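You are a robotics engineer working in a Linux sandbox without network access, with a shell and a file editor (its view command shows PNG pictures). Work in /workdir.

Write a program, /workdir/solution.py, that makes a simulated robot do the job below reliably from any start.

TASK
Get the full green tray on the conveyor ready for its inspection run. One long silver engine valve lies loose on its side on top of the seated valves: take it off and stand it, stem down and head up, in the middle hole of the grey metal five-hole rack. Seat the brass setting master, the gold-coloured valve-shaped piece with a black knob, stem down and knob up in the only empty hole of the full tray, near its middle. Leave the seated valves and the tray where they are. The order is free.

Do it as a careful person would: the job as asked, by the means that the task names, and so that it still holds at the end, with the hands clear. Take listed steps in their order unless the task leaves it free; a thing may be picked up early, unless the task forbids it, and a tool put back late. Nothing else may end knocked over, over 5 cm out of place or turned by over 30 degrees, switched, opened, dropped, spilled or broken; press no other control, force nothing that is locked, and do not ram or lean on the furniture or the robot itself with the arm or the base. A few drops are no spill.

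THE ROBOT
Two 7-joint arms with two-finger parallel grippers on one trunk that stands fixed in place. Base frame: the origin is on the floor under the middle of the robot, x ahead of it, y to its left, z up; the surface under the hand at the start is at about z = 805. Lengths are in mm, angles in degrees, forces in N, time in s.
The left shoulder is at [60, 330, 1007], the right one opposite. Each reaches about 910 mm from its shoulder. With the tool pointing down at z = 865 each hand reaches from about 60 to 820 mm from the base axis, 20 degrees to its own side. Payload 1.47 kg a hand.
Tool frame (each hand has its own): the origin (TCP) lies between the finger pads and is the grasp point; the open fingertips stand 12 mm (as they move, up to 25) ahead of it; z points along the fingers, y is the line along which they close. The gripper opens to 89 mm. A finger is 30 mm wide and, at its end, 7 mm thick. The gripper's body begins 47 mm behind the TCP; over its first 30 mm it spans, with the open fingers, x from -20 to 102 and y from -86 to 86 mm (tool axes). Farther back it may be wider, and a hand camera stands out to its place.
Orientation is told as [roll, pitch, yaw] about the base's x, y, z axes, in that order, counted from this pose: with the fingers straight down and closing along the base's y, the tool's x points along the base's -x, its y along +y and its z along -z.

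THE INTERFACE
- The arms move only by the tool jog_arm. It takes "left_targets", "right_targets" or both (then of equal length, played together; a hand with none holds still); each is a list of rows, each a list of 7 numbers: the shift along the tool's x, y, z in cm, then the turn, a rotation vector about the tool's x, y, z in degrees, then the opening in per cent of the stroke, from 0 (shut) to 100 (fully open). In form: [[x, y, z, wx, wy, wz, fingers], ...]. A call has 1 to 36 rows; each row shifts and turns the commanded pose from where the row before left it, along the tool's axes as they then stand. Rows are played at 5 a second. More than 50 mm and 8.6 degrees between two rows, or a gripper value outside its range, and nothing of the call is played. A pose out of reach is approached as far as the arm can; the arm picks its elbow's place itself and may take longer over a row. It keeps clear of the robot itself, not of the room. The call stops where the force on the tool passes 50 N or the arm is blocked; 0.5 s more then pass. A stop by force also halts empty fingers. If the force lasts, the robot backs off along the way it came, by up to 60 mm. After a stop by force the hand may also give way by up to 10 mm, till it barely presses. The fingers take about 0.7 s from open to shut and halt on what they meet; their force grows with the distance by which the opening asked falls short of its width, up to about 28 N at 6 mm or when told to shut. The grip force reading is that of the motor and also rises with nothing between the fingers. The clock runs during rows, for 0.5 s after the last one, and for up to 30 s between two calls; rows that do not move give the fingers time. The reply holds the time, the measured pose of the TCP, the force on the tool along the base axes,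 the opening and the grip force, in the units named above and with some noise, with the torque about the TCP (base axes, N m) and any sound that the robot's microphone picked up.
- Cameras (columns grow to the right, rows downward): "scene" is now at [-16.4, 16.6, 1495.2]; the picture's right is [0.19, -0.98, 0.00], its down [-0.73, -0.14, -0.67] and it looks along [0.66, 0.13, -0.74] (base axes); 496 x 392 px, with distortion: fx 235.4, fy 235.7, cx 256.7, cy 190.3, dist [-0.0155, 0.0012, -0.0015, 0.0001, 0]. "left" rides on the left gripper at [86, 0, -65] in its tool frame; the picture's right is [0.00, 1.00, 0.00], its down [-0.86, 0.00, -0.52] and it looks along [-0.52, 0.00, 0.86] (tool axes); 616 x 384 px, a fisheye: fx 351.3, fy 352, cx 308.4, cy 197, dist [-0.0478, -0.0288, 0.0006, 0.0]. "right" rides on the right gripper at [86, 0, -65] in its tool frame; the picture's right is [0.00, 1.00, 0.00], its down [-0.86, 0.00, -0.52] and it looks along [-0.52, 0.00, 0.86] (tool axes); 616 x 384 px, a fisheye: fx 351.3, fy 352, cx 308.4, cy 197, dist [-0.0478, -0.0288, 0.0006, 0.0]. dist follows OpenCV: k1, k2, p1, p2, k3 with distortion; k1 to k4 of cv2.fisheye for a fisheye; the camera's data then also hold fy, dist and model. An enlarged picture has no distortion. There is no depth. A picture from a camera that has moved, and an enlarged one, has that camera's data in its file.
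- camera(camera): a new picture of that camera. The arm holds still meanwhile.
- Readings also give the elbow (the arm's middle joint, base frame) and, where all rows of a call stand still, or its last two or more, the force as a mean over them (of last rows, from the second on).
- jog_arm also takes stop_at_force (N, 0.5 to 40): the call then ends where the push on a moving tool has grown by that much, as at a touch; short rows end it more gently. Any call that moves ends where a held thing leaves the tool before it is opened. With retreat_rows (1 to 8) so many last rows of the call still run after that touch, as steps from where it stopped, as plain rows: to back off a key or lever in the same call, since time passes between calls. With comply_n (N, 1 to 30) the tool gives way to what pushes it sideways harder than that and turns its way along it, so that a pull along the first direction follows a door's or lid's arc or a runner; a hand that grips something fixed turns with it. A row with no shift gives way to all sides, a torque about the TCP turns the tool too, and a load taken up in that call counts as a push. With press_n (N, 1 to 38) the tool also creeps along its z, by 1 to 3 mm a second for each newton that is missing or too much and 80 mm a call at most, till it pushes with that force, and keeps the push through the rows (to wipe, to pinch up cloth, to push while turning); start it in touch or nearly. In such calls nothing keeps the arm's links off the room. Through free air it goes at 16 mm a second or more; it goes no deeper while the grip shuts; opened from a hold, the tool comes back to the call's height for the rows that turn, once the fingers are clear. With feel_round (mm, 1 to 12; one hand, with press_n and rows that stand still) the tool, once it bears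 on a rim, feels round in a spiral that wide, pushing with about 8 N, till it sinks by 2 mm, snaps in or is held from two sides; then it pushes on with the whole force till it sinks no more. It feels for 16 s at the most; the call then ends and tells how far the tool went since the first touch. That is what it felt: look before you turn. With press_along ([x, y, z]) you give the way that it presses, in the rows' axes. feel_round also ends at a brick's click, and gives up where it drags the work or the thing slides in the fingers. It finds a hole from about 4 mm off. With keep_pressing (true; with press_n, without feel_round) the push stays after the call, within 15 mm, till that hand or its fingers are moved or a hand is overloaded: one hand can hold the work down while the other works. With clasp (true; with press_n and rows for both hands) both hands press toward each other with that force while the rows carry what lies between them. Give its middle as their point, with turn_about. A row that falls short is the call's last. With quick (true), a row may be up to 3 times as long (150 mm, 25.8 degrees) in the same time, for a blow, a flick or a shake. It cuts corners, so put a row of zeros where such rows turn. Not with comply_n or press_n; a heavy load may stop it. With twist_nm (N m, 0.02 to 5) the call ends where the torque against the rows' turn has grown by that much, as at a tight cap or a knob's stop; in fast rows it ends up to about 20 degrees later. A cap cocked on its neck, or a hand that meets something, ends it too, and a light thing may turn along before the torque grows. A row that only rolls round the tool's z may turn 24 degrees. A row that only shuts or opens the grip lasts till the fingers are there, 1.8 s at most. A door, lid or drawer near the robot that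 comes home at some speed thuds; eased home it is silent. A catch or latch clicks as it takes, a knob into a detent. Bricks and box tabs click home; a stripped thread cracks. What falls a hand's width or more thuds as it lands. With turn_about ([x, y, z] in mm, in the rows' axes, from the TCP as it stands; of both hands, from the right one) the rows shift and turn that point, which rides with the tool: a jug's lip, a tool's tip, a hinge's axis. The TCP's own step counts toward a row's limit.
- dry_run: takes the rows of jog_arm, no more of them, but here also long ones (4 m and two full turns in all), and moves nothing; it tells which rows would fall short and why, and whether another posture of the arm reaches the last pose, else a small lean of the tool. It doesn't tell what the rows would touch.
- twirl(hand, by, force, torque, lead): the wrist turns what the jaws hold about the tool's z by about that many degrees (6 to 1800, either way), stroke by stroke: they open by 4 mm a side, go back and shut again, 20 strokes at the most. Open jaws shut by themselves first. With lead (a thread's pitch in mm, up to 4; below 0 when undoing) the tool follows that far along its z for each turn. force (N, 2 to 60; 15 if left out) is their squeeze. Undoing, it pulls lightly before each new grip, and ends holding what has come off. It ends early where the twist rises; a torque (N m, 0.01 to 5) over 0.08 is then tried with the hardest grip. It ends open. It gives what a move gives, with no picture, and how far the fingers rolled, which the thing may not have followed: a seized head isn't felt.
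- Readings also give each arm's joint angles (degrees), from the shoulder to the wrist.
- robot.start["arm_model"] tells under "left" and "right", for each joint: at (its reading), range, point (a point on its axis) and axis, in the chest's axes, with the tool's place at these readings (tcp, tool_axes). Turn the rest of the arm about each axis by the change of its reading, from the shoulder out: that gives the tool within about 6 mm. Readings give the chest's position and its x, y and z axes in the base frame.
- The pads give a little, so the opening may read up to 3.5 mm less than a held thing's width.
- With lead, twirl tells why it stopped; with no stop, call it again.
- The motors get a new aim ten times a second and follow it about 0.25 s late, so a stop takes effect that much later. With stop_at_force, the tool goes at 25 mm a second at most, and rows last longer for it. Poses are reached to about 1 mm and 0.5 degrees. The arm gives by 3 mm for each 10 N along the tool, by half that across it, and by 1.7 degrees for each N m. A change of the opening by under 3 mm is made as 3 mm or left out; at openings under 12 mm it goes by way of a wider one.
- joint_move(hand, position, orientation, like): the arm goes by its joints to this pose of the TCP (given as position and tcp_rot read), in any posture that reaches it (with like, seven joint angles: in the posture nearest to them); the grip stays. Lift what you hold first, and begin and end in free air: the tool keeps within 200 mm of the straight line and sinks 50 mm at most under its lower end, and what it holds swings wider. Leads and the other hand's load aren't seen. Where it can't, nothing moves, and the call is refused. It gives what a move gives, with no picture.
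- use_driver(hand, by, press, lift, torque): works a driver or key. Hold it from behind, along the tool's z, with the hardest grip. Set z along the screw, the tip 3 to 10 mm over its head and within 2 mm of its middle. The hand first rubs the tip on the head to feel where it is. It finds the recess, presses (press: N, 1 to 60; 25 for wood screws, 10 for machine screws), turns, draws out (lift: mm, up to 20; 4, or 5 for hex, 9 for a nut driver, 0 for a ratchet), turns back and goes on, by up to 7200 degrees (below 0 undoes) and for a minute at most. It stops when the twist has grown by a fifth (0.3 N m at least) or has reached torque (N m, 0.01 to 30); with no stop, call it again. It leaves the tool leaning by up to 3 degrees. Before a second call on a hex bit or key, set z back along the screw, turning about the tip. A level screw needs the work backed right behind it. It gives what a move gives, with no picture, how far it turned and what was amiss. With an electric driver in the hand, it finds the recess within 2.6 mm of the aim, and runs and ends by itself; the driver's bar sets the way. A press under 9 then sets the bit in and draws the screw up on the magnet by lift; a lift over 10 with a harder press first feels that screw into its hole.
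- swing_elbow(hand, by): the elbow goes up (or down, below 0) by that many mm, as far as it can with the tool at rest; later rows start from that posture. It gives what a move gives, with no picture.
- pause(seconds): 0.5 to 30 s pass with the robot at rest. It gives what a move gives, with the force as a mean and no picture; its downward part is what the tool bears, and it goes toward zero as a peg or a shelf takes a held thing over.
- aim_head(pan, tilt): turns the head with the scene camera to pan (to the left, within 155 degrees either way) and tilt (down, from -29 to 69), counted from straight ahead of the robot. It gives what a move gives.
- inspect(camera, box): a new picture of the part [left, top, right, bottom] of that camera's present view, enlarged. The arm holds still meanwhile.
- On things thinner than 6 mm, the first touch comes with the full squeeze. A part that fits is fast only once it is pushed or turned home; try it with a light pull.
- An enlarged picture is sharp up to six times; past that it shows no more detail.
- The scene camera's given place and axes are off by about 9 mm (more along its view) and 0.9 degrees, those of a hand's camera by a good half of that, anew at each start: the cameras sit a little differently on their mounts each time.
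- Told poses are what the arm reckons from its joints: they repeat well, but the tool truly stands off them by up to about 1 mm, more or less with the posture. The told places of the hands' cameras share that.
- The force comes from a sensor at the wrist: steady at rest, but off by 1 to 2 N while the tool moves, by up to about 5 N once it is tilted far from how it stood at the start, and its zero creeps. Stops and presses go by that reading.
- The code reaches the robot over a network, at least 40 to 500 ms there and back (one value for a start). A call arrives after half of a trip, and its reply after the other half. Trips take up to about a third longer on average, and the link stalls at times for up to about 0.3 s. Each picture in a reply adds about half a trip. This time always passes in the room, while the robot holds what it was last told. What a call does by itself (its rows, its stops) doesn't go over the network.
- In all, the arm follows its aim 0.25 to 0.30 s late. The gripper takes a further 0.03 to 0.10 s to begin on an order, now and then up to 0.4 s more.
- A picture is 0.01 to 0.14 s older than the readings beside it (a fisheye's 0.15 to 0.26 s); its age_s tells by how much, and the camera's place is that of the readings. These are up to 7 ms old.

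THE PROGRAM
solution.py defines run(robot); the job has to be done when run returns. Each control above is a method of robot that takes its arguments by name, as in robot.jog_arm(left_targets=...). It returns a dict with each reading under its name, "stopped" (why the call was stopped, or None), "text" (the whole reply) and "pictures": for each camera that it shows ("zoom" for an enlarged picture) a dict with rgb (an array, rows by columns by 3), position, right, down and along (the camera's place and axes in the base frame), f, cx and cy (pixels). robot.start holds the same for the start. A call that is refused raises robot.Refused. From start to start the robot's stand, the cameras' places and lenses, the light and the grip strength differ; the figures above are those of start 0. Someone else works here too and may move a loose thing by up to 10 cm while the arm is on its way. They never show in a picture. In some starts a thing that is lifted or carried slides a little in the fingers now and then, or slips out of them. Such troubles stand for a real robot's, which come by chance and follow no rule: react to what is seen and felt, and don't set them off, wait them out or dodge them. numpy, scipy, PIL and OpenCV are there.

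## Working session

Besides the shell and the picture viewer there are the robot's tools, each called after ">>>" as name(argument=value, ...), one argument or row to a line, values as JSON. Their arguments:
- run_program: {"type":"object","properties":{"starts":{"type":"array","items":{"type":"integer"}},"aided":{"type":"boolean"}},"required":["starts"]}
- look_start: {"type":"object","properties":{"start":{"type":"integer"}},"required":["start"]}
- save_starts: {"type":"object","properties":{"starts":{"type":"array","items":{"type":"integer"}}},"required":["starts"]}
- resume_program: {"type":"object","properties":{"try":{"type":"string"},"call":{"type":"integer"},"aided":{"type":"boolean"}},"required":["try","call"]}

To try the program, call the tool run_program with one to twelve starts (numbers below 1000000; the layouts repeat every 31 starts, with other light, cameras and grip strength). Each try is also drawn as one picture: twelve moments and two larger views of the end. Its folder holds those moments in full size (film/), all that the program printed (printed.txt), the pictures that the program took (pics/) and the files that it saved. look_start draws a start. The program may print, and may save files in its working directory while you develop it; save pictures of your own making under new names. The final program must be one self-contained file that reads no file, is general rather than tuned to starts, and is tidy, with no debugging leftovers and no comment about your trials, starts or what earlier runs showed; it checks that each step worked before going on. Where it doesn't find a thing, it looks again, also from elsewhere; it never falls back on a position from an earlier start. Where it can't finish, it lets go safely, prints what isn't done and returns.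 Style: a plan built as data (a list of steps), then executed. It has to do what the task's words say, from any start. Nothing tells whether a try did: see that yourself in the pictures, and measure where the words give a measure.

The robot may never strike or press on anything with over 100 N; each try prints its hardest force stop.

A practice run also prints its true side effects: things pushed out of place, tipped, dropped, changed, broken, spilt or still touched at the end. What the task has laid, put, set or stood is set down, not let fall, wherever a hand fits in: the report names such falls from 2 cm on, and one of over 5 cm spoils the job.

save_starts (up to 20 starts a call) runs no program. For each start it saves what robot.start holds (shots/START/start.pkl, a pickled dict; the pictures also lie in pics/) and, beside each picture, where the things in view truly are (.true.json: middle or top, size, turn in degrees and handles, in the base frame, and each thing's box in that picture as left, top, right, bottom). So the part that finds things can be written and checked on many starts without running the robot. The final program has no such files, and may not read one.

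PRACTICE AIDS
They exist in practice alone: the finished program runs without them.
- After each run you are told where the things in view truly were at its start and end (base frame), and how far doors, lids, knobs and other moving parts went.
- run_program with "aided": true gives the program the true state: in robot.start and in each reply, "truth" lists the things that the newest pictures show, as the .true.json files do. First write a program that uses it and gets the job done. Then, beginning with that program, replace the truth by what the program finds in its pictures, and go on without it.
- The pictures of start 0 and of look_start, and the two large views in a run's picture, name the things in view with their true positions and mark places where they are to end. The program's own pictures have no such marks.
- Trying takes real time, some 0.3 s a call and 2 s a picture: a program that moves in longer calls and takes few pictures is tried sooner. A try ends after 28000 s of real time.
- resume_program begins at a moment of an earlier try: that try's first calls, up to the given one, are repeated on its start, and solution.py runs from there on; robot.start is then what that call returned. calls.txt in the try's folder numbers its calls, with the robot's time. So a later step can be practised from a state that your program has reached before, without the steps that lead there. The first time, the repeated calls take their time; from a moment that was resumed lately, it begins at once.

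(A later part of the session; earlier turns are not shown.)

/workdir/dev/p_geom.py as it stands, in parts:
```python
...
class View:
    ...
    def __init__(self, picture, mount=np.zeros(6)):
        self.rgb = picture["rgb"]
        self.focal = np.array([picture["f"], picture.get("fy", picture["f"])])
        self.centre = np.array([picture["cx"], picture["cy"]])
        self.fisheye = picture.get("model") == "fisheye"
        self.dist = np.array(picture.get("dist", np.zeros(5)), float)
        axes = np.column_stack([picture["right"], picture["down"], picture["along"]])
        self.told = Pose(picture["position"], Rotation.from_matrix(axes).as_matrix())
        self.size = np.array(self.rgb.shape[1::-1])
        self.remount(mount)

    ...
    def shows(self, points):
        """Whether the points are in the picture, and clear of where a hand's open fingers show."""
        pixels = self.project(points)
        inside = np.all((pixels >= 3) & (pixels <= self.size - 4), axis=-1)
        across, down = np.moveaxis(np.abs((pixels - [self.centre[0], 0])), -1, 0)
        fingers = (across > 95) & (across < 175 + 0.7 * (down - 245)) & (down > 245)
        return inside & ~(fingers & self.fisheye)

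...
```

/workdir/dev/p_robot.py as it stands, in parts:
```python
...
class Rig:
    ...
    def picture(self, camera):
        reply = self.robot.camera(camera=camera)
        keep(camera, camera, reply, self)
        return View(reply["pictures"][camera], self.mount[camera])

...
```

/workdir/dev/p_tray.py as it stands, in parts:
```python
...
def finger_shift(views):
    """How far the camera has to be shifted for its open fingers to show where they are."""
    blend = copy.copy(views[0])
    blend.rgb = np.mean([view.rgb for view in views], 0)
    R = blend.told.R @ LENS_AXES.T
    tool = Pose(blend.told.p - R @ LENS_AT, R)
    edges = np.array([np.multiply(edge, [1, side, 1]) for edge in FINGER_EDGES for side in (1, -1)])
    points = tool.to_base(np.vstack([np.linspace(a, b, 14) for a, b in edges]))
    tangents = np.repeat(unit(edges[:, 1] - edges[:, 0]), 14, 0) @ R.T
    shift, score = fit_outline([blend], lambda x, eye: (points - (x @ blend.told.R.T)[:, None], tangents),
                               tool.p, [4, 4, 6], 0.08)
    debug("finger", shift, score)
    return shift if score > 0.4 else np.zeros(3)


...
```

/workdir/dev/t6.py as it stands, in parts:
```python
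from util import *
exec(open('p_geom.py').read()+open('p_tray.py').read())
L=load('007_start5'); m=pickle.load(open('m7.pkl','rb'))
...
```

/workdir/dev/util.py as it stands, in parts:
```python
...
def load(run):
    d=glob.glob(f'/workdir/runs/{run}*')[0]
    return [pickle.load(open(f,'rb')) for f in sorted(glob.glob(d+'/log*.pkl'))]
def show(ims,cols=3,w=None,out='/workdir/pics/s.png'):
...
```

```bash
cd /workdir/dev; cat p_job.py p_debug.py build.py util.py t9.py
```

```text
# ---------------------------------------------------------------- grips

SEATING_LEAN = 25.0      # of the fingers, from over the head, for a grip that lets the part be stood upright
OPEN_TO_PICK = 36.0


def grip_pose(lie, lean, camera_side, roll, by_knob):
    """The tool pose that takes a lying part between the fingertips.

    The fingers lean toward its tip by lean and about its length by roll.
    The camera is on its head's side (camera_side 1) or on its tip's side (-1)."""
    along = unit(at_height(lie.axis, 0))
    z = turn(roll * along) @ (np.sin(np.radians(lean)) * along - np.cos(np.radians(lean)) * UP)
    x = -camera_side * unit(along - np.dot(along, z) * z)
    R = np.column_stack([x, np.cross(z, x), z])
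    tips = hand_points(OPEN_TO_PICK)[:16] @ R.T
    top = min(lie.face[2] - HEAD_RADIUS, lie.tip[2] - STEM_RADIUS)
    through = lie.at(-10.0 if by_knob else 40.0)
    sink = min((through[2] + tips[:, 2].min() - top - 2.5) / -z[2], 10.0 - FINGER_REACH)
    p = through + sink * z
    if by_knob:
        p -= along * (((p + tips - lie.face) @ lie.axis).max() + 2.0)
    return Pose(p, R)


def pose_to_hold(held, tip, axis, R):
    """The tool pose, turned as little as may be from R, that brings the held part's tip and axis there."""
    R = turn(turn_between(R @ held.axis, axis)) @ R
    return Pose(tip - R @ held.tip, R)


# ---------------------------------------------------------------- the job

PARKED = {"left": Pose.leaning([330, 420, 1130], 130), "right": Pose.leaning([330, -380, 1130], -130)}
FREE_ABOVE = {"left": BENCH_Z + 165, "right": BENCH_Z + 265}    # heights over all that stands on each side

# Poses for calibrating each hand's camera: shift from the tray's middle; yaw, lean and its heading
CALIBRATION = {
    "left": [((-220, 0, 160), 20, 0, 0), ((-180, 60, 140), 90, 20, -10), ((-100, -45, 140), 180, 45, 0),
             ((-100, -95, 140), 250, 30, 0), ((-180, -45, 150), 310, 0, 0)],
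    "right": [((-240, -195, 180), 5, 0, 0), ((-200, -195, 180), -60, 30, 90), ((-120, -115, 180), -150, 45, 30),
              ((-140, -115, 180), -230, 25, 30), ((-220, -225, 180), -280, 0, 0)]}


class Job:
    def __init__(self, robot):
        self.rig = Rig(robot)
        self.tray_middle = self.tray = None
        self.last_seen = {}

    # ---- looking

    def park(self, hand):
        if self.rig.aim[hand].gap(PARKED[hand])[0] > 5 and not self.rig.travel(hand, PARKED[hand], FREE_ABOVE[hand]):
            raise Trouble(f"the {hand} arm cannot get out of the way")

    def clear_hands(self):
        for hand in SHOULDER:
            self.park(hand)

    def look(self, hand, target, distance, ways):
        """Points a hand's camera at the target from the first way that it reaches: (bearing, slant)."""
        home = heading_of(SHOULDER[hand] - target)
        for bearing, slant in ways:
            eye = target + distance * turn(slant * level(bearing + 90)) @ UP
            for twist in (0, 70, -70):
                pose = looking(eye, target, level(home + twist))
                rise = max(0.0, FREE_ABOVE[hand] - self.rig.lowest(hand, pose))
                pose = pose.shifted(rise * unit(eye - target) / np.cos(np.radians(slant)))
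                if self.rig.travel(hand, pose, FREE_ABOVE[hand]):
                    return True
        return False

    def overview(self, hand, target):
        """A picture, from as straight above as may be, of some 150 mm round the target; or None."""
        home = heading_of(SHOULDER[hand] - target)
        if not self.look(hand, target, 330, [(home, 5), (home, 20), (home, 35), (home + 180, 20)]):
            return None
        return self.rig.close_up(hand, [target], 150)

    def bench_places(self):
        x = self.tray.low[0] - 340
        return [np.array([x + dx, y, BENCH_Z]) for dx in (0, -100, 110) for y in (200, 30, -140, -310, 370, -480, 540)]

    def tray_places(self):
        return [self.tray.centre + [dx, dy, 0] for dx in (-70, 70) for dy in (-150, 0, 150)]

    def nearest_first(self, name, places):
        if name not in self.last_seen:
            return places
        last = self.last_seen[name]
        top = self.tray.centre[2] if self.tray.covers(last, 30) else BENCH_Z
        return [at_height(last, top), *sorted(places, key=lambda p: np.linalg.norm((p - last)[:2]))]

    def survey(self):
        """Finds the tray with the head's camera."""
        self.clear_hands()
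        for pan in (5, 30, -20):
            self.rig.robot.aim_head(pan=pan, tilt=45)
            self.tray_middle = find_tray(self.rig.picture("scene"))
            debug("tray middle", self.tray_middle)
            if self.tray_middle is not None:
                return
        raise Trouble("no green tray is in sight")

    def calibrate(self, hand):
        self.rig.mount[hand] = np.zeros(6)
        views = []
        for shift, *angles in CALIBRATION[hand]:
            if self.rig.travel(hand, Pose.leaning(self.tray_middle + shift, *angles), FREE_ABOVE[hand]):
                self.rig.robot.pause(seconds=0.5)
                views.append(self.rig.picture(hand))
        mount, heads, misfit = calibrate(views, self.tray_middle)
        debug("mount", hand, mount, len(heads), heads[0, 2], misfit)
        if misfit > 1.5:
            raise Trouble(f"the {hand} camera's views of the tray disagree by {misfit:.1f} mm")
        self.rig.mount[hand] = mount
        if hand == WORKER:
            self.tray = Tray(heads)
            debug("tray", self.tray.low, self.tray.high)
        else:
            self.park(hand)

    def find_rack(self):
        places = sorted(self.bench_places(), key=lambda p: np.linalg.norm(p - SHOULDER[WATCHER] - [300, 0, 0]))
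        for place in self.nearest_first("rack", places):
            place = at_height(place, BENCH_Z + RACK_HEIGHT)
            if not self.look(WATCHER, place, 330, [(0, 25), (45, 25), (-90, 25), (180, 25)]):
                continue
            self.rig.robot.pause(seconds=0.5)
            view = self.rig.picture(WATCHER)
            for mouth, heading, score in spot(view, level_grid(place, 220, 1.5), rack_pattern,
                                              np.arange(0, 180, 2.0), RACK_EDGE, 1, 2):
                seat = rack_seat(mouth, heading)
                near = self.rig.close_up(WATCHER, seat.centres, 25)
                seat, fit = seat.refined([near], 6)
                posts = [Seat(seat.mouth, seat.circles[k:k + 2], 0, RACK_EDGE).agreement(near) for k in range(0, 10, 2)]
                debug("rack", mouth, heading, score, seat.mouth, fit, np.round(posts, 2))
                if fit > 0.5 and min(posts) > 0.3:
                    self.last_seen["rack"] = seat.mouth
                    return seat
        raise Trouble("the rack is not in sight")

    def find_hole(self):
        if "hole" in self.last_seen:
            return self.last_seen["hole"]
        self.park(WATCHER)
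        for place in [self.tray.centre - [40, 0, 0], *self.tray_places()]:
            view = self.overview(WORKER, place)
            seat = view and self.tray.empty_hole(view)
            if seat:
                debug("hole", seat.mouth)
                self.last_seen["hole"] = seat
                return seat
        raise Trouble("the tray's empty hole is not in sight")

    def sight(self, part, view, place):
        """The part, if it lies in this overview of the tray or the bench."""
        on_tray = place[2] > BENCH_Z + 60
        grid = level_grid(place + 4 * UP, 190, 1.0)
        allowed = self.tray.covers(grid, 25) if on_tray else 1
        repeats = self.tray.neighbours if on_tray else ()
        found = []
        for middle, heading, score in spot(view, grid, part.pattern, np.arange(0, 360, 3.0), PART_EDGE, allowed, 3, repeats):
            debug("spot", part.name, middle, heading, score)
            if score < 0.2:
                break
            for flip in (0, 180):
                lie, fit = part.lying(at_height(middle, place[2]), heading + flip).refined([view], UP, [30, 1, 12, 1, 12])
                debug("   fit", lie.face, lie.tip, fit)
                found.append((fit, lie))
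            fit, lie = max(found, key=lambda pair: pair[0])
            if fit > 0.5 and view.shows(lie.ends).all() and lie.is_brass(view) == part.brass:
                return lie
            found = []
        return None

    def find(self, part):
        """Where the loose part lies, and the two pictures that tell it."""
        self.park(WATCHER)
        self.rig.set_fingers(STROKE)
        tray, bench = self.tray_places(), self.bench_places()
        for place in self.nearest_first(part.name, bench + tray if part.brass else tray + bench):
            view = self.overview(WORKER, place)
            lie = view and self.sight(part, view, place)
            if not lie:
                continue
            middle, views = lie.ends.mean(0), []
            self.last_seen[part.name] = middle
            home, across = heading_of(SHOULDER[WORKER] - middle), heading_of(lie.axis) + 90
            for side in (across, across + 180):
                toward = [heading_of(level(side) + pull * level(home)) for pull in (0.3, 0.9, 2.0)]
                if self.look(WORKER, middle, 220, [*zip(toward, (25, 35, 40))]):
                    views.append(self.rig.close_up(WORKER, lie.ends, 25))
            views = views if len(views) == 2 else [view, *views]
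            lie, fit = lie.refined(views, UP, [8, 6, 6, 6, 6])
            debug("found", part.name, lie.face, lie.tip, fit)
            if fit < 0.4:
                raise Trouble(f"the {part.name} is no longer where it was seen")
            return lie, views
        raise Trouble(f"the {part.name} is not in sight")

    # ---- handling

    def pick(self, lie, views, styles):
        """Picks the part up with the first of these grips that is in reach; says whether one was."""
        rig = self.rig
        for style in styles:
            grip = grip_pose(lie, *style)
            top = min(lie.face[2] - HEAD_RADIUS, lie.tip[2] - STEM_RADIUS)
            if grip.to_base(HAND_CORNERS)[:, 2].min() < top + 15:
                continue
            if rig.travel(WORKER, grip.shifted(80 * UP), FREE_ABOVE[WORKER], then=[grip]):
                break
        else:
            return False
        lie, fit = lie.refined([*views, rig.close_up(WORKER, lie.ends, 20)], UP, [3, 2, 3, 2, 3])
        debug("hover", style, lie.face, lie.tip, fit)
        if fit < 0.3:
            raise Trouble(f"the {lie.part.name} has moved")
        grip = grip_pose(lie, *style)
        rig.set_fingers(OPEN_TO_PICK)
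        if rig.feel(grip.shifted(8 * UP), 5.0, 6.0):
            raise Trouble("the fingers met something on the way down")
        if rig.feel(grip, 1.5, 5.0):
            rig.move(WORKER, [rig.aim[WORKER].shifted(1.5 * UP)])
        rig.set_fingers(0.0)
        width = 2 * (KNOB_RADIUS if style[-1] else STEM_RADIUS)
        if not width - 4.2 < rig.opening(WORKER) < width + 1.5:
            raise Trouble(f"the fingers shut to {rig.opening(WORKER)} mm, not on the {lie.part.name}")
        held = lie.within(rig.pose(WORKER))
        debug("held", held.face, held.axis)
        rig.held = Lie(lie.part, held.face * [1, 0, 1], held.axis * [1, 0, 1])
        rig.move(WORKER, [rig.aim[WORKER].shifted(25 * UP)])
        return True

    def let_go(self, away):
        self.rig.held = None
        self.rig.set_fingers(45.0)
        self.rig.move(WORKER, [self.rig.aim[WORKER].shifted(away)], 15.0)

    def clear_spot(self):
        """A bare place on the bench where a part can lie, head to the right, and be gripped anew."""
        footprint = np.array([(x, y, 0) for x in range(-70, 71, 4) for y in range(-140, 81, 4)])[None]
        for place in self.bench_places()[:2]:
            self.look(WORKER, place, 330, [(heading_of(SHOULDER[WORKER] - place), 5), (0, 20)])
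            self.rig.robot.pause(seconds=0.5)
            view = self.rig.picture(WORKER)
            clutter = np.linalg.norm(edge_field(view.rgb, 1.2, 0.05), axis=2)
            spots = level_grid(place, 100, 20.0).reshape(-1, 3)
            spots = [p for p in spots if view.shows(p + footprint).all()]
            counts = [(view.sample(p + footprint, clutter) > 0.35).sum() + np.linalg.norm(p - place) / 200 for p in spots]
            debug("spots", len(spots), np.sort(counts)[:5])
            if spots and min(counts) < 3:
                return spots[int(np.argmin(counts))]
        raise Trouble("the bench has no bare place")

    def lay_down(self, place):
        rig = self.rig
        lie = rig.held.part.lying(place, 90.0)
        now = rig.held.carried_by(rig.aim[WORKER])
        R = turn((90.0 - heading_of(now.axis)) * UP) @ rig.aim[WORKER].R
        goal = pose_to_hold(rig.held, lie.tip, lie.axis, R)
        floor = FREE_ABOVE[WORKER] if now.face[2] > BENCH_Z + 100 else BENCH_Z + 60
        if not rig.travel(WORKER, goal.shifted(25 * UP), floor, then=[goal]):
            raise Trouble("the bare place on the bench is out of reach")
        rig.feel(goal.shifted(-2 * UP), 1.5, 3.0)
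        self.last_seen[lie.part.name] = place
        self.let_go(60 * UP)

    def take(self, part):
        """Gets the part into a grip in which it can be stood upright, by way of the bench if need be."""
        for _ in range(2):
            lie, views = self.find(part)
            if self.pick(lie, views, [(SEATING_LEAN, 1, 0, bool(part.knob))]):
                return
            place = self.clear_spot()
            away = np.sign(np.cross(lie.axis, -UP) @ (lie.face - SHOULDER[WORKER]))
            styles = [(lean, side, roll * away, False) for roll in (0, 15, 25)
                      for lean in (0, -15, 15, -30, 30, -45) for side in (1, -1)]
            if not self.pick(lie, views, styles):
                raise Trouble(f"the {part.name} is out of reach")
            self.lay_down(place)
        raise Trouble(f"the {part.name} cannot be gripped so as to stand it up")

    def watch(self, seat, top, bearing):
        """Two of the watcher's pictures, from either side of this bearing, of the seat and what is over it."""
        points = np.vstack([seat.centres, at_height(seat.mouth, top)])
        target = at_height(seat.mouth, (seat.mouth[2] + top) / 2)
        turns = [-25, 25]
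        if self.rig.pose(WATCHER).to_base(LENS_AT) @ level(bearing + 90) > target @ level(bearing + 90):
            turns.reverse()
        views = []
        for by in turns:
            if not self.look(WATCHER, target, 300, [(bearing + k * by, slant) for k in (1, 0.5) for slant in (45, 55, 35)]):
                raise Trouble("the watching hand cannot get a view of the hole")
            views.append(self.rig.close_up(WATCHER, points, 20))
        return views

    def insert(self, seat):
        rig, part = self.rig, self.rig.held.part
        self.park(WATCHER)
        outward = heading_of(seat.mouth - SHOULDER[WORKER])
        floor = max(seat.mouth[2], rig.lowest(WORKER, rig.aim[WORKER]) - 10) + 30
        for heading in (min(outward, -35), outward - 10, outward + 15):
            R = Pose.leaning(seat.mouth, heading + 180, 58, heading).R
            over, home = (pose_to_hold(rig.held, seat.mouth + h * UP, -UP, R) for h in (25, -seat.depth))
            if rig.travel(WORKER, over, floor, then=[home]):
                break
        else:
            raise Trouble("the hole is out of reach")
        bearing = heading - 90 if seat.mouth[2] > BENCH_Z + 100 else heading + 80
        for _ in range(4):
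            views = self.watch(seat, seat.mouth[2] + 30 + part.length, bearing)
            seat, fit = seat.refined(views, 7)
            debug("seat", seat.mouth, fit)
            if fit < 0.35:
                raise Trouble("the hole is no longer where it was seen")
            tool, hidden = rig.pose(WORKER), (-30, -1) if part.knob else (22, 58)
            for spans in ([12, 3, 8, 3, 12], [30, 4, 30, 4, 55]):
                lie, fit = rig.held.carried_by(tool).refined(views, tool.R[:, 1], spans, hidden)
                debug("in hand", lie.face, lie.tip, fit, "was", rig.held.carried_by(tool).face, rig.held.carried_by(tool).tip)
                if fit > 0.45:
                    break
            else:
                raise Trouble(f"the {part.name} does not show clearly in the fingers")
            rig.held = lie.within(tool)
            over = pose_to_hold(rig.held, seat.mouth + 15 * UP, -UP, tool.R)
            rig.move(WORKER, [over], 10.0)
            if np.linalg.norm((lie.tip - seat.mouth)[:2]) < 3 and lie.axis[2] < -np.cos(np.radians(2.5)):
                break
        home = over.shifted(-(15 + seat.depth) * UP)
        if not rig.feel(home.shifted(8 * UP), 2.5, 5.0):
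            rig.feel(home.shifted(-2 * UP), 1.0, 3.0)
        short = rig.pose(WORKER).p[2] - home.p[2]
        debug("short", short)
        if short > 9:
            rig.move(WORKER, [over], 10.0)
            raise Trouble(f"the {part.name} stuck {short:.0f} mm short of its seat")
        self.last_seen[part.name] = seat.mouth
        self.let_go(-70 * rig.aim[WORKER].R[:, 2] + 10 * UP)
        self.bearing = bearing

    def stands(self, part, seat):
        """Whether the part is seen upright and all the way down in the seat."""
        self.park(WORKER)
        stands_out = part.length - seat.depth
        views = self.watch(seat, seat.mouth[2] + stands_out + part.knob, self.bearing)
        lie, fit = Lie(part, seat.mouth + stands_out * UP, -UP).refined(
            views, level(0), [8, 14, 14, 8, 8], (stands_out + 2, 200))
        debug("stands", part.name, lie.face, lie.tip, fit)
        return fit > 0.4

    def place(self, part, find_seat):
        seat = find_seat(self)
        if not self.rig.held:
            self.take(part)
        self.insert(seat)
        if not self.stands(part, seat):
            raise Trouble(f"the {part.name} is not seen standing in its hole")

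    def recover(self):
        rig = self.rig
        if not rig.held:
            rig.set_fingers(max(rig.opening(WORKER), 20.0))
            rig.move(WORKER, [rig.aim[WORKER].shifted(30 * UP)], 15.0)


# Each step: what it does, the method, its arguments, and how often it may be tried
PLAN = [
    ("find the tray", Job.survey, (), 2),
    ("calibrate the right camera", Job.calibrate, (WATCHER,), 2),
    ("calibrate the left camera", Job.calibrate, (WORKER,), 2),
    ("stand the loose valve in the rack's middle hole", Job.place, (VALVE, Job.find_rack), 3),
    ("seat the brass master in the tray's empty hole", Job.place, (MASTER, Job.find_hole), 3),
    ("move the hands clear", Job.clear_hands, (), 2),
]


def run(robot):
    job = Job(robot)
    for name, step, arguments, tries in PLAN:
        for _ in range(tries):
            try:
                step(job, *arguments)
                break
            except (Trouble, robot.Refused) as trouble:
                print(f"{name}: {trouble}")
                debug("TROUBLE", name, trouble)
                job.recover()
        else:
            print("Not done:", name)
            return
    print("Done.")


import pickle
np.set_printoptions(precision=2, suppress=True, linewidth=200)
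LOG = []
def debug(*a):
    with open("debug.txt", "a") as f:
        print(*[round(float(x), 2) if isinstance(x, (float, np.floating)) else x for x in a], file=f)
def keep(kind, camera, reply, rig):
    import sys
    names, f = [], sys._getframe(2)
    while f and len(names) < 4:
        names.append(f.f_code.co_name); f = f.f_back
    LOG.append(dict(kind=kind, camera=camera, pic=list(reply["pictures"].values())[0], truth=reply.get("truth"), mount=rig.mount[camera].copy(),
                    reading={k: v for k, v in rig.reading.items() if k not in ("pictures", "truth", "arm_model")}, by=names))
    debug("pic", len(LOG), kind, camera, names[:3], [(t["name"][:5], t["centre"], t["yaw"], t["tilt"]) for t in reply.get("truth") or [] if t["name"] in ("long engine valve", "brass setting master", "valve sample rack")])
    pickle.dump(LOG[-1], open("log%03d.pkl" % len(LOG), "wb"))
import sys,re
parts=['geom','outline','tray','robot','job']
src=''.join(open(f'/workdir/dev/p_{n}.py').read() for n in parts)
if 'final' in sys.argv:
    src=''.join(l for l in src.splitlines(True) if not re.match(r'\s*(debug|keep)\(',l))
else:
    src+=open('/workdir/dev/p_debug.py').read()
    for a in sys.argv[1:]: src+=open(f'/workdir/dev/{a}').read()
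compile(src,'s','exec'); open('/workdir/solution.py','w').write(src); print(len(src.splitlines()),'lines')
import glob,pickle,sys,os,numpy as np,cv2
from PIL import Image
def load(run):
    d=glob.glob(f'/workdir/runs/{run}*')[0]
    return [pickle.load(open(f,'rb')) for f in sorted(glob.glob(d+'/log*.pkl'))]
def show(ims,cols=3,w=None,out='/workdir/pics/s.png'):
    ims=[np.clip(i,0,255).astype(np.uint8) for i in ims]
    ims=[Image.fromarray(i).convert('RGB') for i in ims]
    if w: ims=[i.resize((w,int(i.height*w/i.width)),Image.LANCZOS) for i in ims]
    cw=max(i.width for i in ims); rows=[ims[i:i+cols] for i in range(0,len(ims),cols)]
    W=Image.new('RGB',(cw*min(cols,len(ims)),sum(max(i.height for i in r) for r in rows))); y=0
    for r in rows:
        for k,i in enumerate(r): W.paste(i,(k*cw,y))
        y+=max(i.height for i in r)
    W.save(out)
np.set_printoptions(precision=2,suppress=True,linewidth=200)
def overlay(v,P,gain=1.4,col=(255,0,0),K=1):
    im=np.clip(v.rgb*float(gain),0,255).astype(np.uint8).copy()
    if K>1: im=cv2.resize(im,None,fx=K,fy=K,interpolation=cv2.INTER_CUBIC)
    for p in v.project(P.reshape(-1,3)):
        if np.abs(p).max()<3000: cv2.circle(im,tuple(((p+.5)*K-.5).round().astype(int).tolist()),2,col,-1)
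    return im
def lie_pts(l,v): return l.part.outline(l.face[None],l.axis[None],v.eye.p)[0]
def lib(g):
    exec(''.join(open(f'/workdir/dev/p_{n}.py').read() for n in('geom','outline','tray','robot','job')),g)
    g['debug']=lambda *a: print(*[round(float(x), 2) if isinstance(x, (float, np.floating)) else x for x in a]); g['keep']=lambda *a:None
from util import *
lib(globals())
for run,o in(('006_start2',[-50,-50,0]),('006_start0',[0,0,0]),('007_start5',[-50,-50,0])):
  L=load(run); c=np.array(o)+[820,180,929]
  for l in L:
    if l['camera']=='scene': print('tray',find_tray(View(l['pic']))-o)
  for cam in('left','right'):
    V=[View(l['pic']) for l in L if l['camera']==cam and l['kind']!='zoom']
    m,h,mis=calibrate(V,c); T=Tray(h); s=T.empty_hole(V[3 if cam=='left' and run[2]=='6' else 2]); print(cam,m,mis,T.low-o,T.high-o,s and s.mouth-o)
```

```bash
cd /workdir/dev; python3 - <<'E'
import re
s=open('p_geom.py').read()
s=s.replace('''        self.fisheye = picture.get("model") == "fisheye"
''','''        self.fisheye = self.ignores_fingers = picture.get("model") == "fisheye"
''').replace("return inside & ~(fingers & self.fisheye)","return inside & ~(fingers & self.ignores_fingers)")
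open('p_geom.py','w').write(s)
s=open('p_tray.py').read()
s=s.replace('''    blend.rgb = np.mean([view.rgb for view in views], 0)
''','''    blend.rgb, blend.ignores_fingers = np.mean([view.rgb for view in views], 0), False
''')
open('p_tray.py','w').write(s)
E
time python3 t9.py; python3 build.py
```

```text
tray [822.97 179.52 929.  ]
finger [ 0.01 -0.16  0.66] 0.64
finger [ 0.02 -0.18  0.73] 0.64
finger [ 0.05  0.02 -0.  ] 0.64
left [-0.25  0.42 -3.58 -0.29 -0.18 -0.03] 0.18518399805453536 [679.51 -25.74 927.07] [983.59 419.69 927.07] [819.5  140.   927.07]
finger [-0.64  0.37  1.13] 0.73
finger [-0.65  0.41  1.17] 0.73
finger [-0.22  0.2  -0.07] 0.73
right [ 0.99 -1.57 -1.87  0.09  0.1   0.  ] 0.32875811422251283 [678.49 -25.7  928.46] [910.85 396.2  928.46] [818.22 138.95 928.46]
tray [820.33 201.93 929.  ]
finger [0.3  1.23 1.53] 0.73
finger [0.23 1.28 1.57] 0.73
finger [ 0.2   0.64 -0.28] 0.72
left [ 6.41 -7.37 -9.62 -0.08  0.03 -0.19] 0.575368905882647 [678.18 -25.11 924.79] [983.   424.38 924.79] [819.03 141.21 924.79]
finger [-0.65 -1.88  0.9 ] 0.75
finger [-0.62 -1.85  0.92] 0.75
finger [-0.15 -0.41  0.29] 0.77
right [-1.3  -1.39 -1.05 -0.24  0.15 -0.28] 0.5817994360124829 [677.93 -25.67 927.8 ] [934.86 396.08 927.8 ] [818.43 139.24 927.8 ]
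finger [-0.08  0.87  2.52] 0.72
finger [-0.07  0.91  2.55] 0.72
finger [-0.09  0.8  -0.33] 0.73
left [  0.09  -2.24 -11.31   1.1   -0.42  -0.47] 0.6631701085948705 [678.82 -27.79 924.07] [983.32 421.78 924.07] [819.1  138.29 924.07]
finger [-0.53  0.17  1.72] 0.77
finger [-0.54  0.08  1.77] 0.77
finger [-0.15  0.2  -0.08] 0.77
right [-0.49  2.81 -8.24  0.43  0.23  0.04] 0.45700049263850895 [678.49 -26.31 924.36] [961.68 402.38 924.36] [820.47 140.83 924.36]
1125 lines
real	0m14.527s
user	0m13.176s
sys	0m1.634s
```

>>> run_program(
  starts=[0],
  aided=true,
)

```text
start 0: the program ran to its end; ended at 271 s after 186 calls; force stops 0; side effects: none; picture: runs/008_start0/film.png
truly, at the start (base frame, mm): long engine valve middle [770.0, 45.0, 938.0], turned 180.0 degrees; third rack hole top [315.0, -275.0, 813.0], turned 0.0 degrees; brass setting master middle [360.0, 220.0, 814.0], turned 0.0 degrees; gauge power button middle [455.0, -177.0, 857.0], slid to -0.0 (shut 0.0, open 4.0); gauge set button middle [455.0, -223.0, 857.0], slid to -0.0 (shut 0.0, open 4.0); leak tester flap middle [573.0, -360.0, 1016.0], turned to 100.0 degrees (shut 0.0, open 100.0); valve sample rack middle [315.0, -275.0, 826.0], turned 0.0 degrees; conveyor emergency stop middle [572.0, -50.0, 893.0], slid to 0.0 (shut 0.0, open 8.0); leak test button middle [445.0, -390.0, 851.0], slid to -0.0 (shut 0.0, open 4.0); power switch middle [578.0, 10.0, 872.0], turned to 90.0 degrees (shut 0.0, open 90.0); outfeed out button middle [578.0, 160.0, 865.0], slid to -0.0 (shut 0.0, open 4.0); outfeed in button middle [578.0, 205.0, 865.0], slid to -0.0 (shut 0.0, open 4.0); belt stop button middle [578.0, 115.0, 865.0], slid to -0.0 (shut 0.0, open 4.0); tray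 clamp switch middle [578.0, 65.0, 872.0], turned to 0.0 degrees (shut 0.0, open 90.0); infeed out button middle [578.0, 250.0, 865.0], slid to -0.0 (shut 0.0, open 4.0); infeed in button middle [578.0, 295.0, 865.0], slid to -0.0 (shut 0.0, open 4.0)
truly, at the end (base frame, mm): long engine valve middle [770.0, 45.0, 938.0], turned 180.0 degrees; third rack hole top [315.0, -275.0, 813.0], turned 0.0 degrees; brass setting master middle [360.0, 220.0, 814.0], turned 0.0 degrees; engine valve middle [771.0, 46.0, 882.0], turned -12.0 degrees; engine valve middle [795.0, 68.0, 882.0], turned 0.0 degrees; engine valve middle [749.0, 68.0, 882.0], turned 0.0 degrees; engine valve middle [795.0, 21.0, 882.0], turned 0.0 degrees; engine valve middle [749.0, 21.0, 882.0], turned 0.0 degrees; engine valve middle [818.0, 44.0, 882.0], turned 0.0 degrees; engine valve middle [772.0, 91.0, 882.0], turned 0.0 degrees; engine valve middle [725.0, 44.0, 882.0], turned 0.0 degrees; engine valve middle [772.0, -3.0, 882.0], turned 0.0 degrees; engine valve middle [818.0, 91.0, 882.0], turned 0.0 degrees; engine valve middle [725.0, 91.0, 882.0], turned 0.0 degrees; engine valve middle [818.0, -3.0, 882.0], turned 0.0 degrees; engine valve middle [725.0, -3.0, 882.0], turned 0.0 degrees
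truly, parts that move: gauge power button slides from 0 (shut) to 4 (open) mm: -0 at the start, -0 to -0 on the way, -0 at the end; gauge set button slides from 0 (shut) to 4 (open) mm: -0 at the start, -0 to -0 on the way, -0 at the end; leak tester flap turns from 0 (shut) to 100 (open) degrees: 100 at the start, 100 to 100 on the way, 100 at the end; conveyor emergency stop slides from 0 (shut) to 8 (open) mm: 0 at the start, 0 to 0 on the way, 0 at the end; leak test button slides from 0 (shut) to 4 (open) mm: -0 at the start, -0 to -0 on the way, -0 at the end; power switch turns from 0 (shut) to 90 (open) degrees: 90 at the start, 90 to 90 on the way, 90 at the end; outfeed out button slides from 0 (shut) to 4 (open) mm: -0 at the start, -0 to -0 on the way, -0 at the end; outfeed in button slides from 0 (shut) to 4 (open) mm: -0 at the start, -0 to -0 on the way, -0 at the end
stand the loose valve in the rack's middle hole: the fingers shut to 27.2 mm, not on the long valve
stand the loose valve in the rack's middle hole: the fingers shut to 26.8 mm, not on the long valve
stand the loose valve in the rack's middle hole: the fingers shut to 26.8 mm, not on the long valve
Not done: stand the loose valve in the rack's middle hole
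```

```bash
cd /workdir/runs/008_start0; cut -c1-330 debug.txt | head -120
```

```text
dry left [ 330.  420. 1130.] every row is in reach
play 5.0 left [ 330.  420. 1130.] off 1.0 0.5 [  4 -37 -14 122  -8  95 -58] F [-0.1, 0.0, 0.0] open 88.8 None {}
dry right [ 330. -380. 1130.] every row is in reach
play 10.1 right [ 330. -380. 1130.] off 0.5 0.2 [ 22 -41 -19 122 -13  97 -44] F [-0.3, 0.2, 0.1] open 88.8 None {}
pic 1 scene scene ['survey', 'run', '<module>'] [('long ', [770.0, 45.0, 938.0], 180.0, 84), ('brass', [360.0, 220.0, 814.0], 0.0, 83), ('valve', [315.0, -275.0, 826.0], 0.0, 0)]
tray middle [821.88 201.61 929.  ]
dry right [ 582.    7. 1109.] every row is in reach
play 17.7 right [ 581.9    6.6 1109. ] off 2.2 0.1 [  38   43  -16   32   11  106 -156] F [0.1, 0.1, -0.3] open 88.8 None {}
pic 2 right right ['calibrate', 'run', '<module>'] [('long ', [770.0, 45.0, 938.0], 180.0, 84), ('brass', [360.0, 220.0, 814.0], 0.0, 83)]
dry right [ 622.    7. 1109.] every row is in reach
play 23.0 right [ 621.9    6.6 1109. ] off 1.6 0.2 [  32   28  -17   63   37   81 -106] F [0.2, 0.1, 0.3] open 88.8 None {}
pic 3 right right ['calibrate', 'run', '<module>'] [('long ', [770.0, 45.0, 938.0], 180.0, 84), ('brass', [360.0, 220.0, 814.0], 0.0, 83)]
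dry right [ 702.   87. 1109.] every row is in reach
play 28.2 right [ 701.9   86.6 1109. ] off 2.2 0.2 [ 62  35 -40  74  32  35 -14] F [0.1, -0.2, 0.5] open 88.8 None {}
pic 4 right right ['calibrate', 'run', '<module>'] [('long ', [770.0, 45.0, 938.0], 180.0, 84), ('brass', [360.0, 220.0, 814.0], 0.0, 83)]
dry right [ 682.   87. 1109.] every row is in reach
play 33.5 right [ 681.9   86.6 1109. ] off 1.8 0.1 [ 48  52 -46  32  38  79  75] F [0.0, -0.5, 0.3] open 88.8 None {}
pic 5 right right ['calibrate', 'run', '<module>'] [('long ', [770.0, 45.0, 938.0], 180.0, 84), ('brass', [360.0, 220.0, 814.0], 0.0, 83)]
dry right [ 602.  -23. 1109.] every row is in reach
play 38.2 right [ 601.9  -23.4 1109. ] off 2.7 0.2 [ 42  48 -48  28  36 110 120] F [0.2, -0.2, 0.0] open 88.8 None {}
pic 6 right right ['calibrate', 'run', '<module>'] [('long ', [770.0, 45.0, 938.0], 180.0, 84), ('brass', [360.0, 220.0, 814.0], 0.0, 83)]
finger [-0.41 -0.52  1.31] 0.71
finger [-0.39 -0.46  1.32] 0.71
finger [-0.11 -0.01  0.02] 0.71
mount right [-1.41 -1.39 -1.23 -0.25  0.19 -0.33] 105 927.25 0.2
dry right [ 330. -380. 1130.] every row is in reach
play 48.3 right [ 330. -380. 1130.] off 0.9 0.2 [ 78 -66 -36 118 -37 117  -8] F [0.0, -0.1, -0.4] open 88.8 None {}
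dry left [ 602.  202. 1089.] every row is in reach
play 52.8 left [ 601.9  201.6 1089. ] off 1.5 0.3 [  23   18  -12   75    4   88 -149] F [0.2, 0.1, 0.5] open 88.8 None {}
pic 7 left left ['calibrate', 'run', '<module>'] [('long ', [770.0, 45.0, 938.0], 180.0, 84), ('brass', [360.0, 220.0, 814.0], 0.0, 83)]
dry left [ 642.  262. 1069.] every row is in reach
play 58.1 left [ 641.9  261.6 1069. ] off 1.8 0.2 [ 24   6 -19 100   4  54 -86] F [0.3, -0.2, 0.2] open 88.8 None {}
pic 8 left left ['calibrate', 'run', '<module>'] [('long ', [770.0, 45.0, 938.0], 180.0, 84), ('brass', [360.0, 220.0, 814.0], 0.0, 83)]
dry left [ 722.  157. 1069.] every row is in reach
play 64.0 left [ 721.9  156.6 1069. ] off 2.3 0.3 [ 45  16 -32 103 -12  21  27] F [-0.2, -0.3, 0.7] open 88.8 None {}
pic 9 left left ['calibrate', 'run', '<module>'] [('long ', [770.0, 45.0, 938.0], 180.0, 84), ('brass', [360.0, 220.0, 814.0], 0.0, 83)]
dry left [ 722.  107. 1069.] every row is in reach
play 69.3 left [ 721.9  106.6 1069. ] off 1.3 0.2 [ 49  27 -36  80   8  48  86] F [0.5, 0.1, 0.4] open 88.8 None {}
pic 10 left left ['calibrate', 'run', '<module>'] [('long ', [770.0, 45.0, 938.0], 180.0, 84), ('brass', [360.0, 220.0, 814.0], 0.0, 83)]
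dry left [ 642.  157. 1079.] every row is in reach
play 73.6 left [ 641.9  156.6 1079. ] off 1.2 0.3 [ 39  35 -40  57  22  95 136] F [0.3, -0.3, 0.2] open 88.8 None {}
pic 11 left left ['calibrate', 'run', '<module>'] [('long ', [770.0, 45.0, 938.0], 180.0, 84), ('brass', [360.0, 220.0, 814.0], 0.0, 83)]
finger [-0.17 -0.11  1.46] 0.74
finger [-0.21 -0.06  1.52] 0.73
finger [-0.15  0.29 -0.13] 0.74
mount left [ 6.46 -7.16 -9.76  0.07  0.01 -0.16] 111 926.06 0.33
tray [678.48 -23.85 926.06] [983.08 423.53 926.06]
dry right [ 405. -313. 1085.] every row is in reach
play 79.6 right [ 405.  -313.2 1084.9] off 1.7 0.3 [ 73 -53 -44 125 -36  91  34] F [0.2, -0.3, -0.2] open 88.8 None {}
pic 12 right right ['find_rack', 'place', 'run'] [('long ', [770.0, 45.0, 938.0], 180.0, 84), ('brass', [360.0, 220.0, 814.0], 0.0, 83)]
pic 13 zoom right ['find_rack', 'place', 'run'] [('long ', [770.0, 45.0, 938.0], 180.0, 84), ('brass', [360.0, 220.0, 814.0], 0.0, 83)]
rack [ 314.98 -275.    848.  ] 90.0 0.72 [ 314.5  -276.31  847.98] 0.91 [0.81 0.86 0.88 0.88 0.88]
dry right [ 330. -380. 1130.] every row is in reach
play 88.2 right [ 330. -380. 1130.] off 0.9 0.4 [ 78 -66 -36 118 -37 117  -8] F [0.1, 0.0, -0.1] open 88.8 None {}
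play 89.7 left [ 641.9  156.6 1079. ] off 1.2 0.2 [ 39  35 -40  57  22  95 136] F [0.3, -0.2, 0.2] open 88.8 None {}
dry left [ 705.   72. 1152.] every row is in reach
play 96.6 left [ 705.2   72.1 1151.6] off 2.1 0.5 [ 37  19 -19  79   9  48  -5] F [-0.1, 0.0, 0.8] open 88.8 None {}
pic 14 zoom left ['overview', 'find', 'take'] [('long ', [770.0, 45.0, 938.0], 180.0, 84), ('brass', [360.0, 220.0, 814.0], 0.0, 83)]
spot long valve [769.78  47.84 930.06] 180.0 0.57
   fit [825.6   47.25 942.05] [716.46  47.02 928.28] 0.67
   fit [713.19  48.25 938.23] [822.63  44.33 927.77] 0.55
colour long valve 122.86 115.36 0.03
dry left [ 719.   13. 1045.] every row is in reach
play 104.0 left [ 718.7   13.  1045. ] off 1.2 0.2 [ 52  36 -29  72 -13  50  10] F [0.2, -0.3, 0.4] open 88.8 None {}
pic 15 zoom left ['find', 'take', 'place'] [('long ', [770.0, 45.0, 938.0], 180.0, 84), ('brass', [360.0, 220.0, 814.0], 0.0, 83)]
dry left [ 721.  107. 1035.] every row is in reach
play 108.2 left [ 721.4  107.3 1034.5] off 1.6 0.3 [ 13  18   4 101  49  22 -36] F [-0.2, -0.1, 0.8] open 88.8 None {}
pic 16 zoom left ['find', 'take', 'place'] [('long ', [770.0, 45.0, 938.0], 180.0, 84), ('brass', [360.0, 220.0, 814.0], 0.0, 83)]
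found long valve [824.31  47.41 943.54] [714.79  47.44 933.26] 0.67
dry left [794.  47. 959.] left hand would fall short: row 4, 5, 6, 7, 8 (row 4: the arm is stretched; short by 15.0 mm and 12.0 degrees; no clear posture reaches the last pose from here)
dry left [ 284.  225. 1031.] every row is in reach
play 116.0 left [ 284.3  225.3 1030.5] off 0.9 0.2 [  7 -89  11 171  21  64 -17] F [0.3, -0.2, 0.7] open 88.8 None {}
pic 17 left left ['clear_spot', 'take', 'place'] [('long ', [770.0, 45.0, 938.0], 180.0, 84), ('brass', [360.0, 220.0, 814.0], 0.0, 83), ('valve', [315.0, -275.0, 826.0], 0.0, 0)]
spots 40 [29.54 30.5  30.51 30.51 30.54]
dry left [ 298.   74. 1031.] every row is in reach
play 120.4 left [ 297.8   73.9 1030.5] off 1.0 0.2 [ 22 -58  23 161  35  42 -26] F [0.1, -0.1, 0.7] open 88.8 None {}
pic 18 left left ['clear_spot', 'take', 'place'] [('long ', [770.0, 45.0, 938.0], 180.0, 84), ('brass', [360.0, 220.0, 814.0], 0.0, 83), ('valve', [315.0, -275.0, 826.0], 0.0, 0)]
spots 28 [0.   0.1  0.1  0.1  0.14]
dry left [784.  47. 957.] left hand would fall short: row 9, 10, 11, 12 (row 9: the arm is stretched; short by 35.0 mm and 4.0 degrees; no clear posture reaches the last pose from here)
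dry left [784.  47. 957.] left hand would fall short: row 9, 10, 11, 12 (row 9: the arm is stretched; short by 35.0 mm and 10.0 degrees; no clear posture reaches the last pose from here)
dry left [779.  47. 959.] left hand would fall short: row 10, 11, 12 (row 10: the arm is stretched; short by 37.0 mm and 4.0 degrees; no clear posture reaches the last pose from here; it does with the tool turned by [0.0, -30.
dry left [779.  47. 959.] left hand would fall short: row 10, 11, 12 (row 10: the arm is stretched; short by 37.0 mm and 11.0 degrees; no clear posture reaches the last pose from here; it does with the tool turned by [0.0, -30
dry left [790.  47. 959.] left hand would fall short: row 8, 9, 10, 11, 12 (row 8: the arm is stretched; short by 22.0 mm and 3.0 degrees; no clear posture reaches the last pose from here)
dry left [790.  47. 959.] left hand would fall short: row 9, 10, 11, 12, 13 (row 9: the arm is stretched; short by 34.0 mm and 10.0 degrees; no clear posture reaches the last pose from here)
dry left [773.  47. 959.] every row is in reach
play 127.4 left [ 773.2   47.4 1039.3] off 3.0 0.2 [ 10  45  28  54 -38  60  38] F [0.6, -0.4, 0.0] open 88.8 None {}
pic 19 zoom left ['pick', 'take', 'place'] [('long ', [770.0, 45.0, 938.0], 180.0, 84), ('brass', [360.0, 220.0, 814.0], 0.0, 83)]
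hover (-30, 1, np.float64(0.0), False) [824.38  47.3  943.58] [715.14  46.59 930.64] 0.59
play 133.3 left [ 773.2   47.4 1039.3] off 1.3 0.1 [ 11  45  28  54 -38  60  38] F [0.3, -0.4, 0.2] open 35.6 None {}
play 137.1 left [773.9  47.  965.5] off 2.5 0.3 [  9  46  26  65 -40  50  43] F [-0.2, 0.0, 0.5] open 35.6 None {}
play 138.9 left [773.9  47.  957.5] off 2.3 0.3 [  9  46  25  65 -40  49  44] F [0.4, -0.1, 1.1] open 35.6 None {}
play 140.6 left [773.9  47.  957.5] off 1.1 0.1 [  9  46  25  65 -40  49  44] F [0.1, -2.4, 1.0] open 27.2 None {}
TROUBLE stand the loose valve in the rack's middle hole the fingers shut to 27.2 mm, not on the long valve
play 142.1 left [773.9  47.  957.5] off 0.9 0.4 [  9  46  25  65 -40  49  44] F [0.5, -2.5, 2.2] open 27.2 None {}
play 143.2 left [773.9  47.  987.5] off 2.9 0.1 [  9  45  26  62 -38  52  42] F [-0.1, 0.2, 0.0] open 26.8 None {}
dry right [ 384. -285. 1088.] every row is in reach
play 145.3 right [ 383.6 -285.4 1088.2] off 1.4 0.4 [ 75 -56 -41 127 -33  91  31] F [0.5, -0.4, -0.4] open 26.8 None {}
pic 20 right right ['find_rack', 'place', 'run'] [('long ', [770.0, 45.0, 938.0], 180.0, 84), ('brass', [360.0, 220.0, 814.0], 0.0, 83)]
pic 21 zoom right ['find_rack', 'place', 'run'] [('long ', [770.0, 45.0, 938.0], 180.0, 84), ('brass', [360.0, 220.0, 814.0], 0.0, 83)]
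rack [ 315.   -275.81  848.  ] 90.0 0.71 [ 314.52 -276.21  847.99] 0.9 [0.81 0.81 0.86 0.89 0.87]
dry right [ 330. -380. 1130.] every row is in reach
play 153.5 right [ 330. -380. 1130.] off 1.3 0.2 [ 78 -66 -36 118 -38 117  -8] F [-0.4, -0.4, -0.1] open 26.8 None {}
play 155.4 left [773.9  47.  987.5] off 2.5 0.1 [  9  45  26  62 -38  52  42] F [0.2, 0.1, 0.3] open 88.8 None {}
dry left [ 715.   69. 1152.] every row is in reach
play 157.6 left [ 715.4   69.3 1151.6] off 2.1 0.3 [-10  25  44  75 -25  51  12] F [0.3, 0.0, 0.5] open 88.8 None {}
pic 22 zoom left ['overview', 'find', 'take'] [('long ', [770.0, 45.0, 938.0], 180.0, 84), ('brass', [360.0, 220.0, 814.0], 0.0, 83)]
spot long valve [774.03  46.14 930.06] 177.0 0.61
   fit [825.78  46.83 941.57] [716.63  47.25 927.9 ] 0.69
   fit [714.76  47.97 939.86] [824.4   46.18 931.1 ] 0.55
colour long valve 132.35 125.53 0.03
dry left [ 719.   13. 1044.] every row is in reach
play 167.8 left [ 718.6   13.1 1044.5] off 2.6 0.3 [ 14  36  29  70 -52  60  26] F [0.3, -0.1, 0.4] open 88.8 None {}
pic 23 zoom left ['find', 'take', 'place'] [('long ', [770.0, 45.0, 938.0], 180.0, 84), ('brass', [360.0, 220.0, 814.0], 0.0, 83)]
dry left [ 722.  107. 1034.] every row is in reach
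play 171.9 left [ 721.8  107.3 1034.2] off 0.4 0.3 [-37  33  61 103 -16  15   8] F [-0.3, -1.1, 0.7] open 88.8 None {}
pic 24 zoom left ['find', 'take', 'place'] [('long ', [770.0, 45.0, 938.0], 180.0, 84), ('brass', [360.0, 220.0, 814.0], 0.0, 83)]
found long valve [824.29  47.19 943.18] [714.79  47.35 932.61] 0.67
dry left [794.  47. 959.] left hand would fall short: row 4, 5, 6, 7, 8 (row 4: the arm is stretched; short by 16.0 mm and 12.0 degrees; no clear posture reaches the last pose from here)
dry left [ 284.  225. 1031.] every row is in reach
play 179.4 left [ 284.3  225.3 1030.5] off 3.1 0.2 [-134   90  166  170  -26   66   21] F [0.8, -0.1, 0.8] open 88.8 None {}
```

View /workdir/runs/008_start0/film.png

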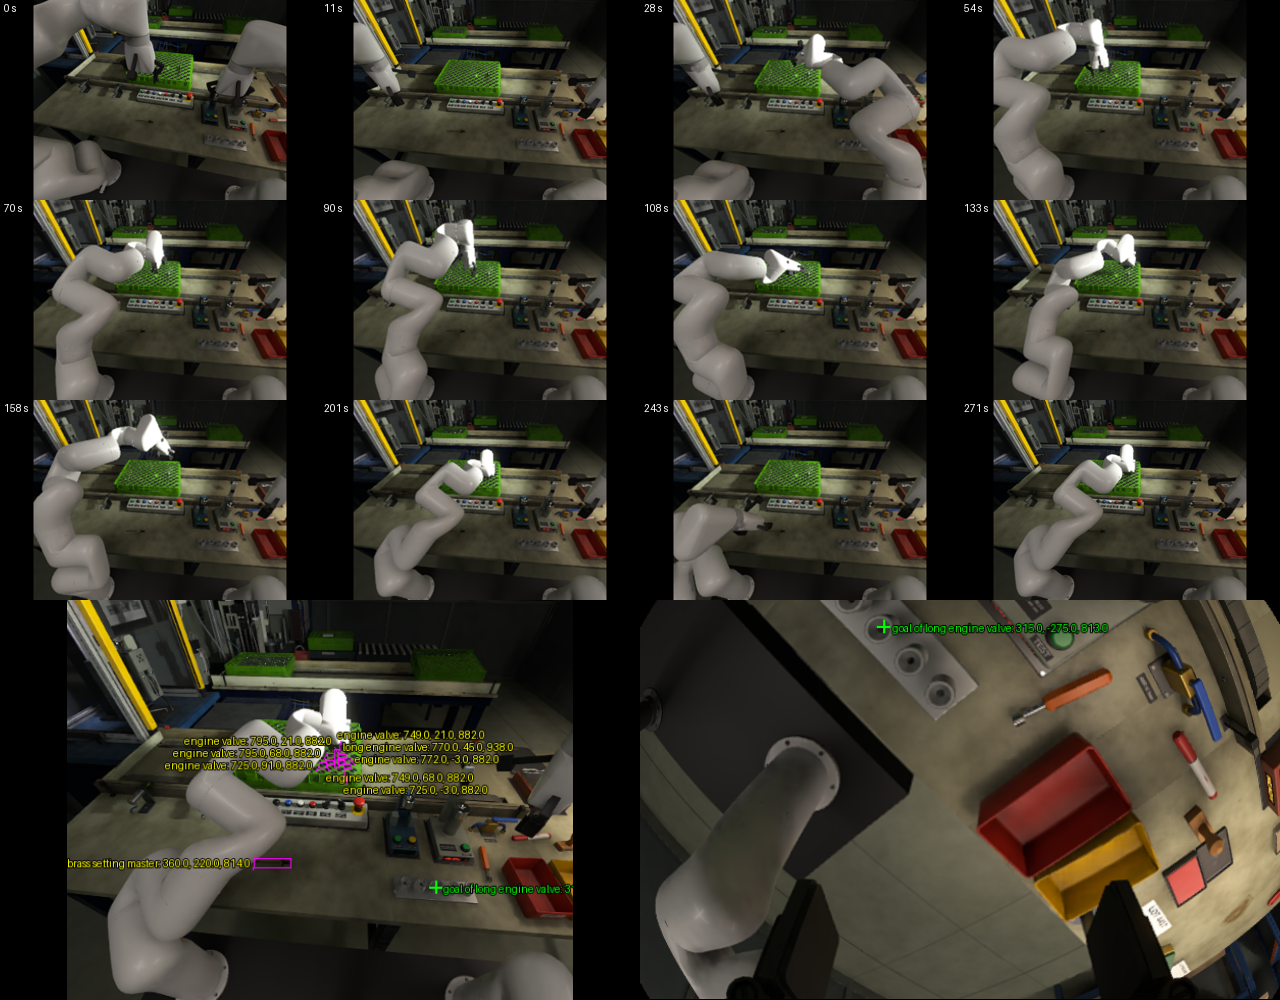

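```bash
cd /workdir/runs/008_start0; head -5 calls.txt | cut -c1-250; ls | head -50 | tr '\n' ' '; cd /workdir/dev; cat > v1.py <<'E'
from util import *
L=load(sys.argv[1]); idx=[int(a) for a in sys.argv[4:]]
show([L[i-1]['pic']['rgb']*1.3 for i in idx],int(sys.argv[2]),int(sys.argv[3]))
E
python3 v1.py 008 3 460 14 15 16 19 17 18
```

```text
1 0.1 s dry_run
2 5.0 s jog_arm
3 5.2 s dry_run
4 10.1 s jog_arm
5 11.3 s aim_head
calls.txt debug.txt film film.png log001.pkl log002.pkl log003.pkl log004.pkl log005.pkl log006.pkl log007.pkl log008.pkl log009.pkl log010.pkl log011.pkl log012.pkl log013.pkl log014.pkl log015.pkl log016.pkl log017.pkl log018.pkl log019.pkl log020.pkl log021.pkl log022.pkl log023.pkl log024.pkl log025.pkl log026.pkl log027.pkl log028.pkl log029.pkl log030.pkl log031.pkl log032.pkl log033.pkl log034.pkl log035.pkl pics printed.txt solution.py 
```

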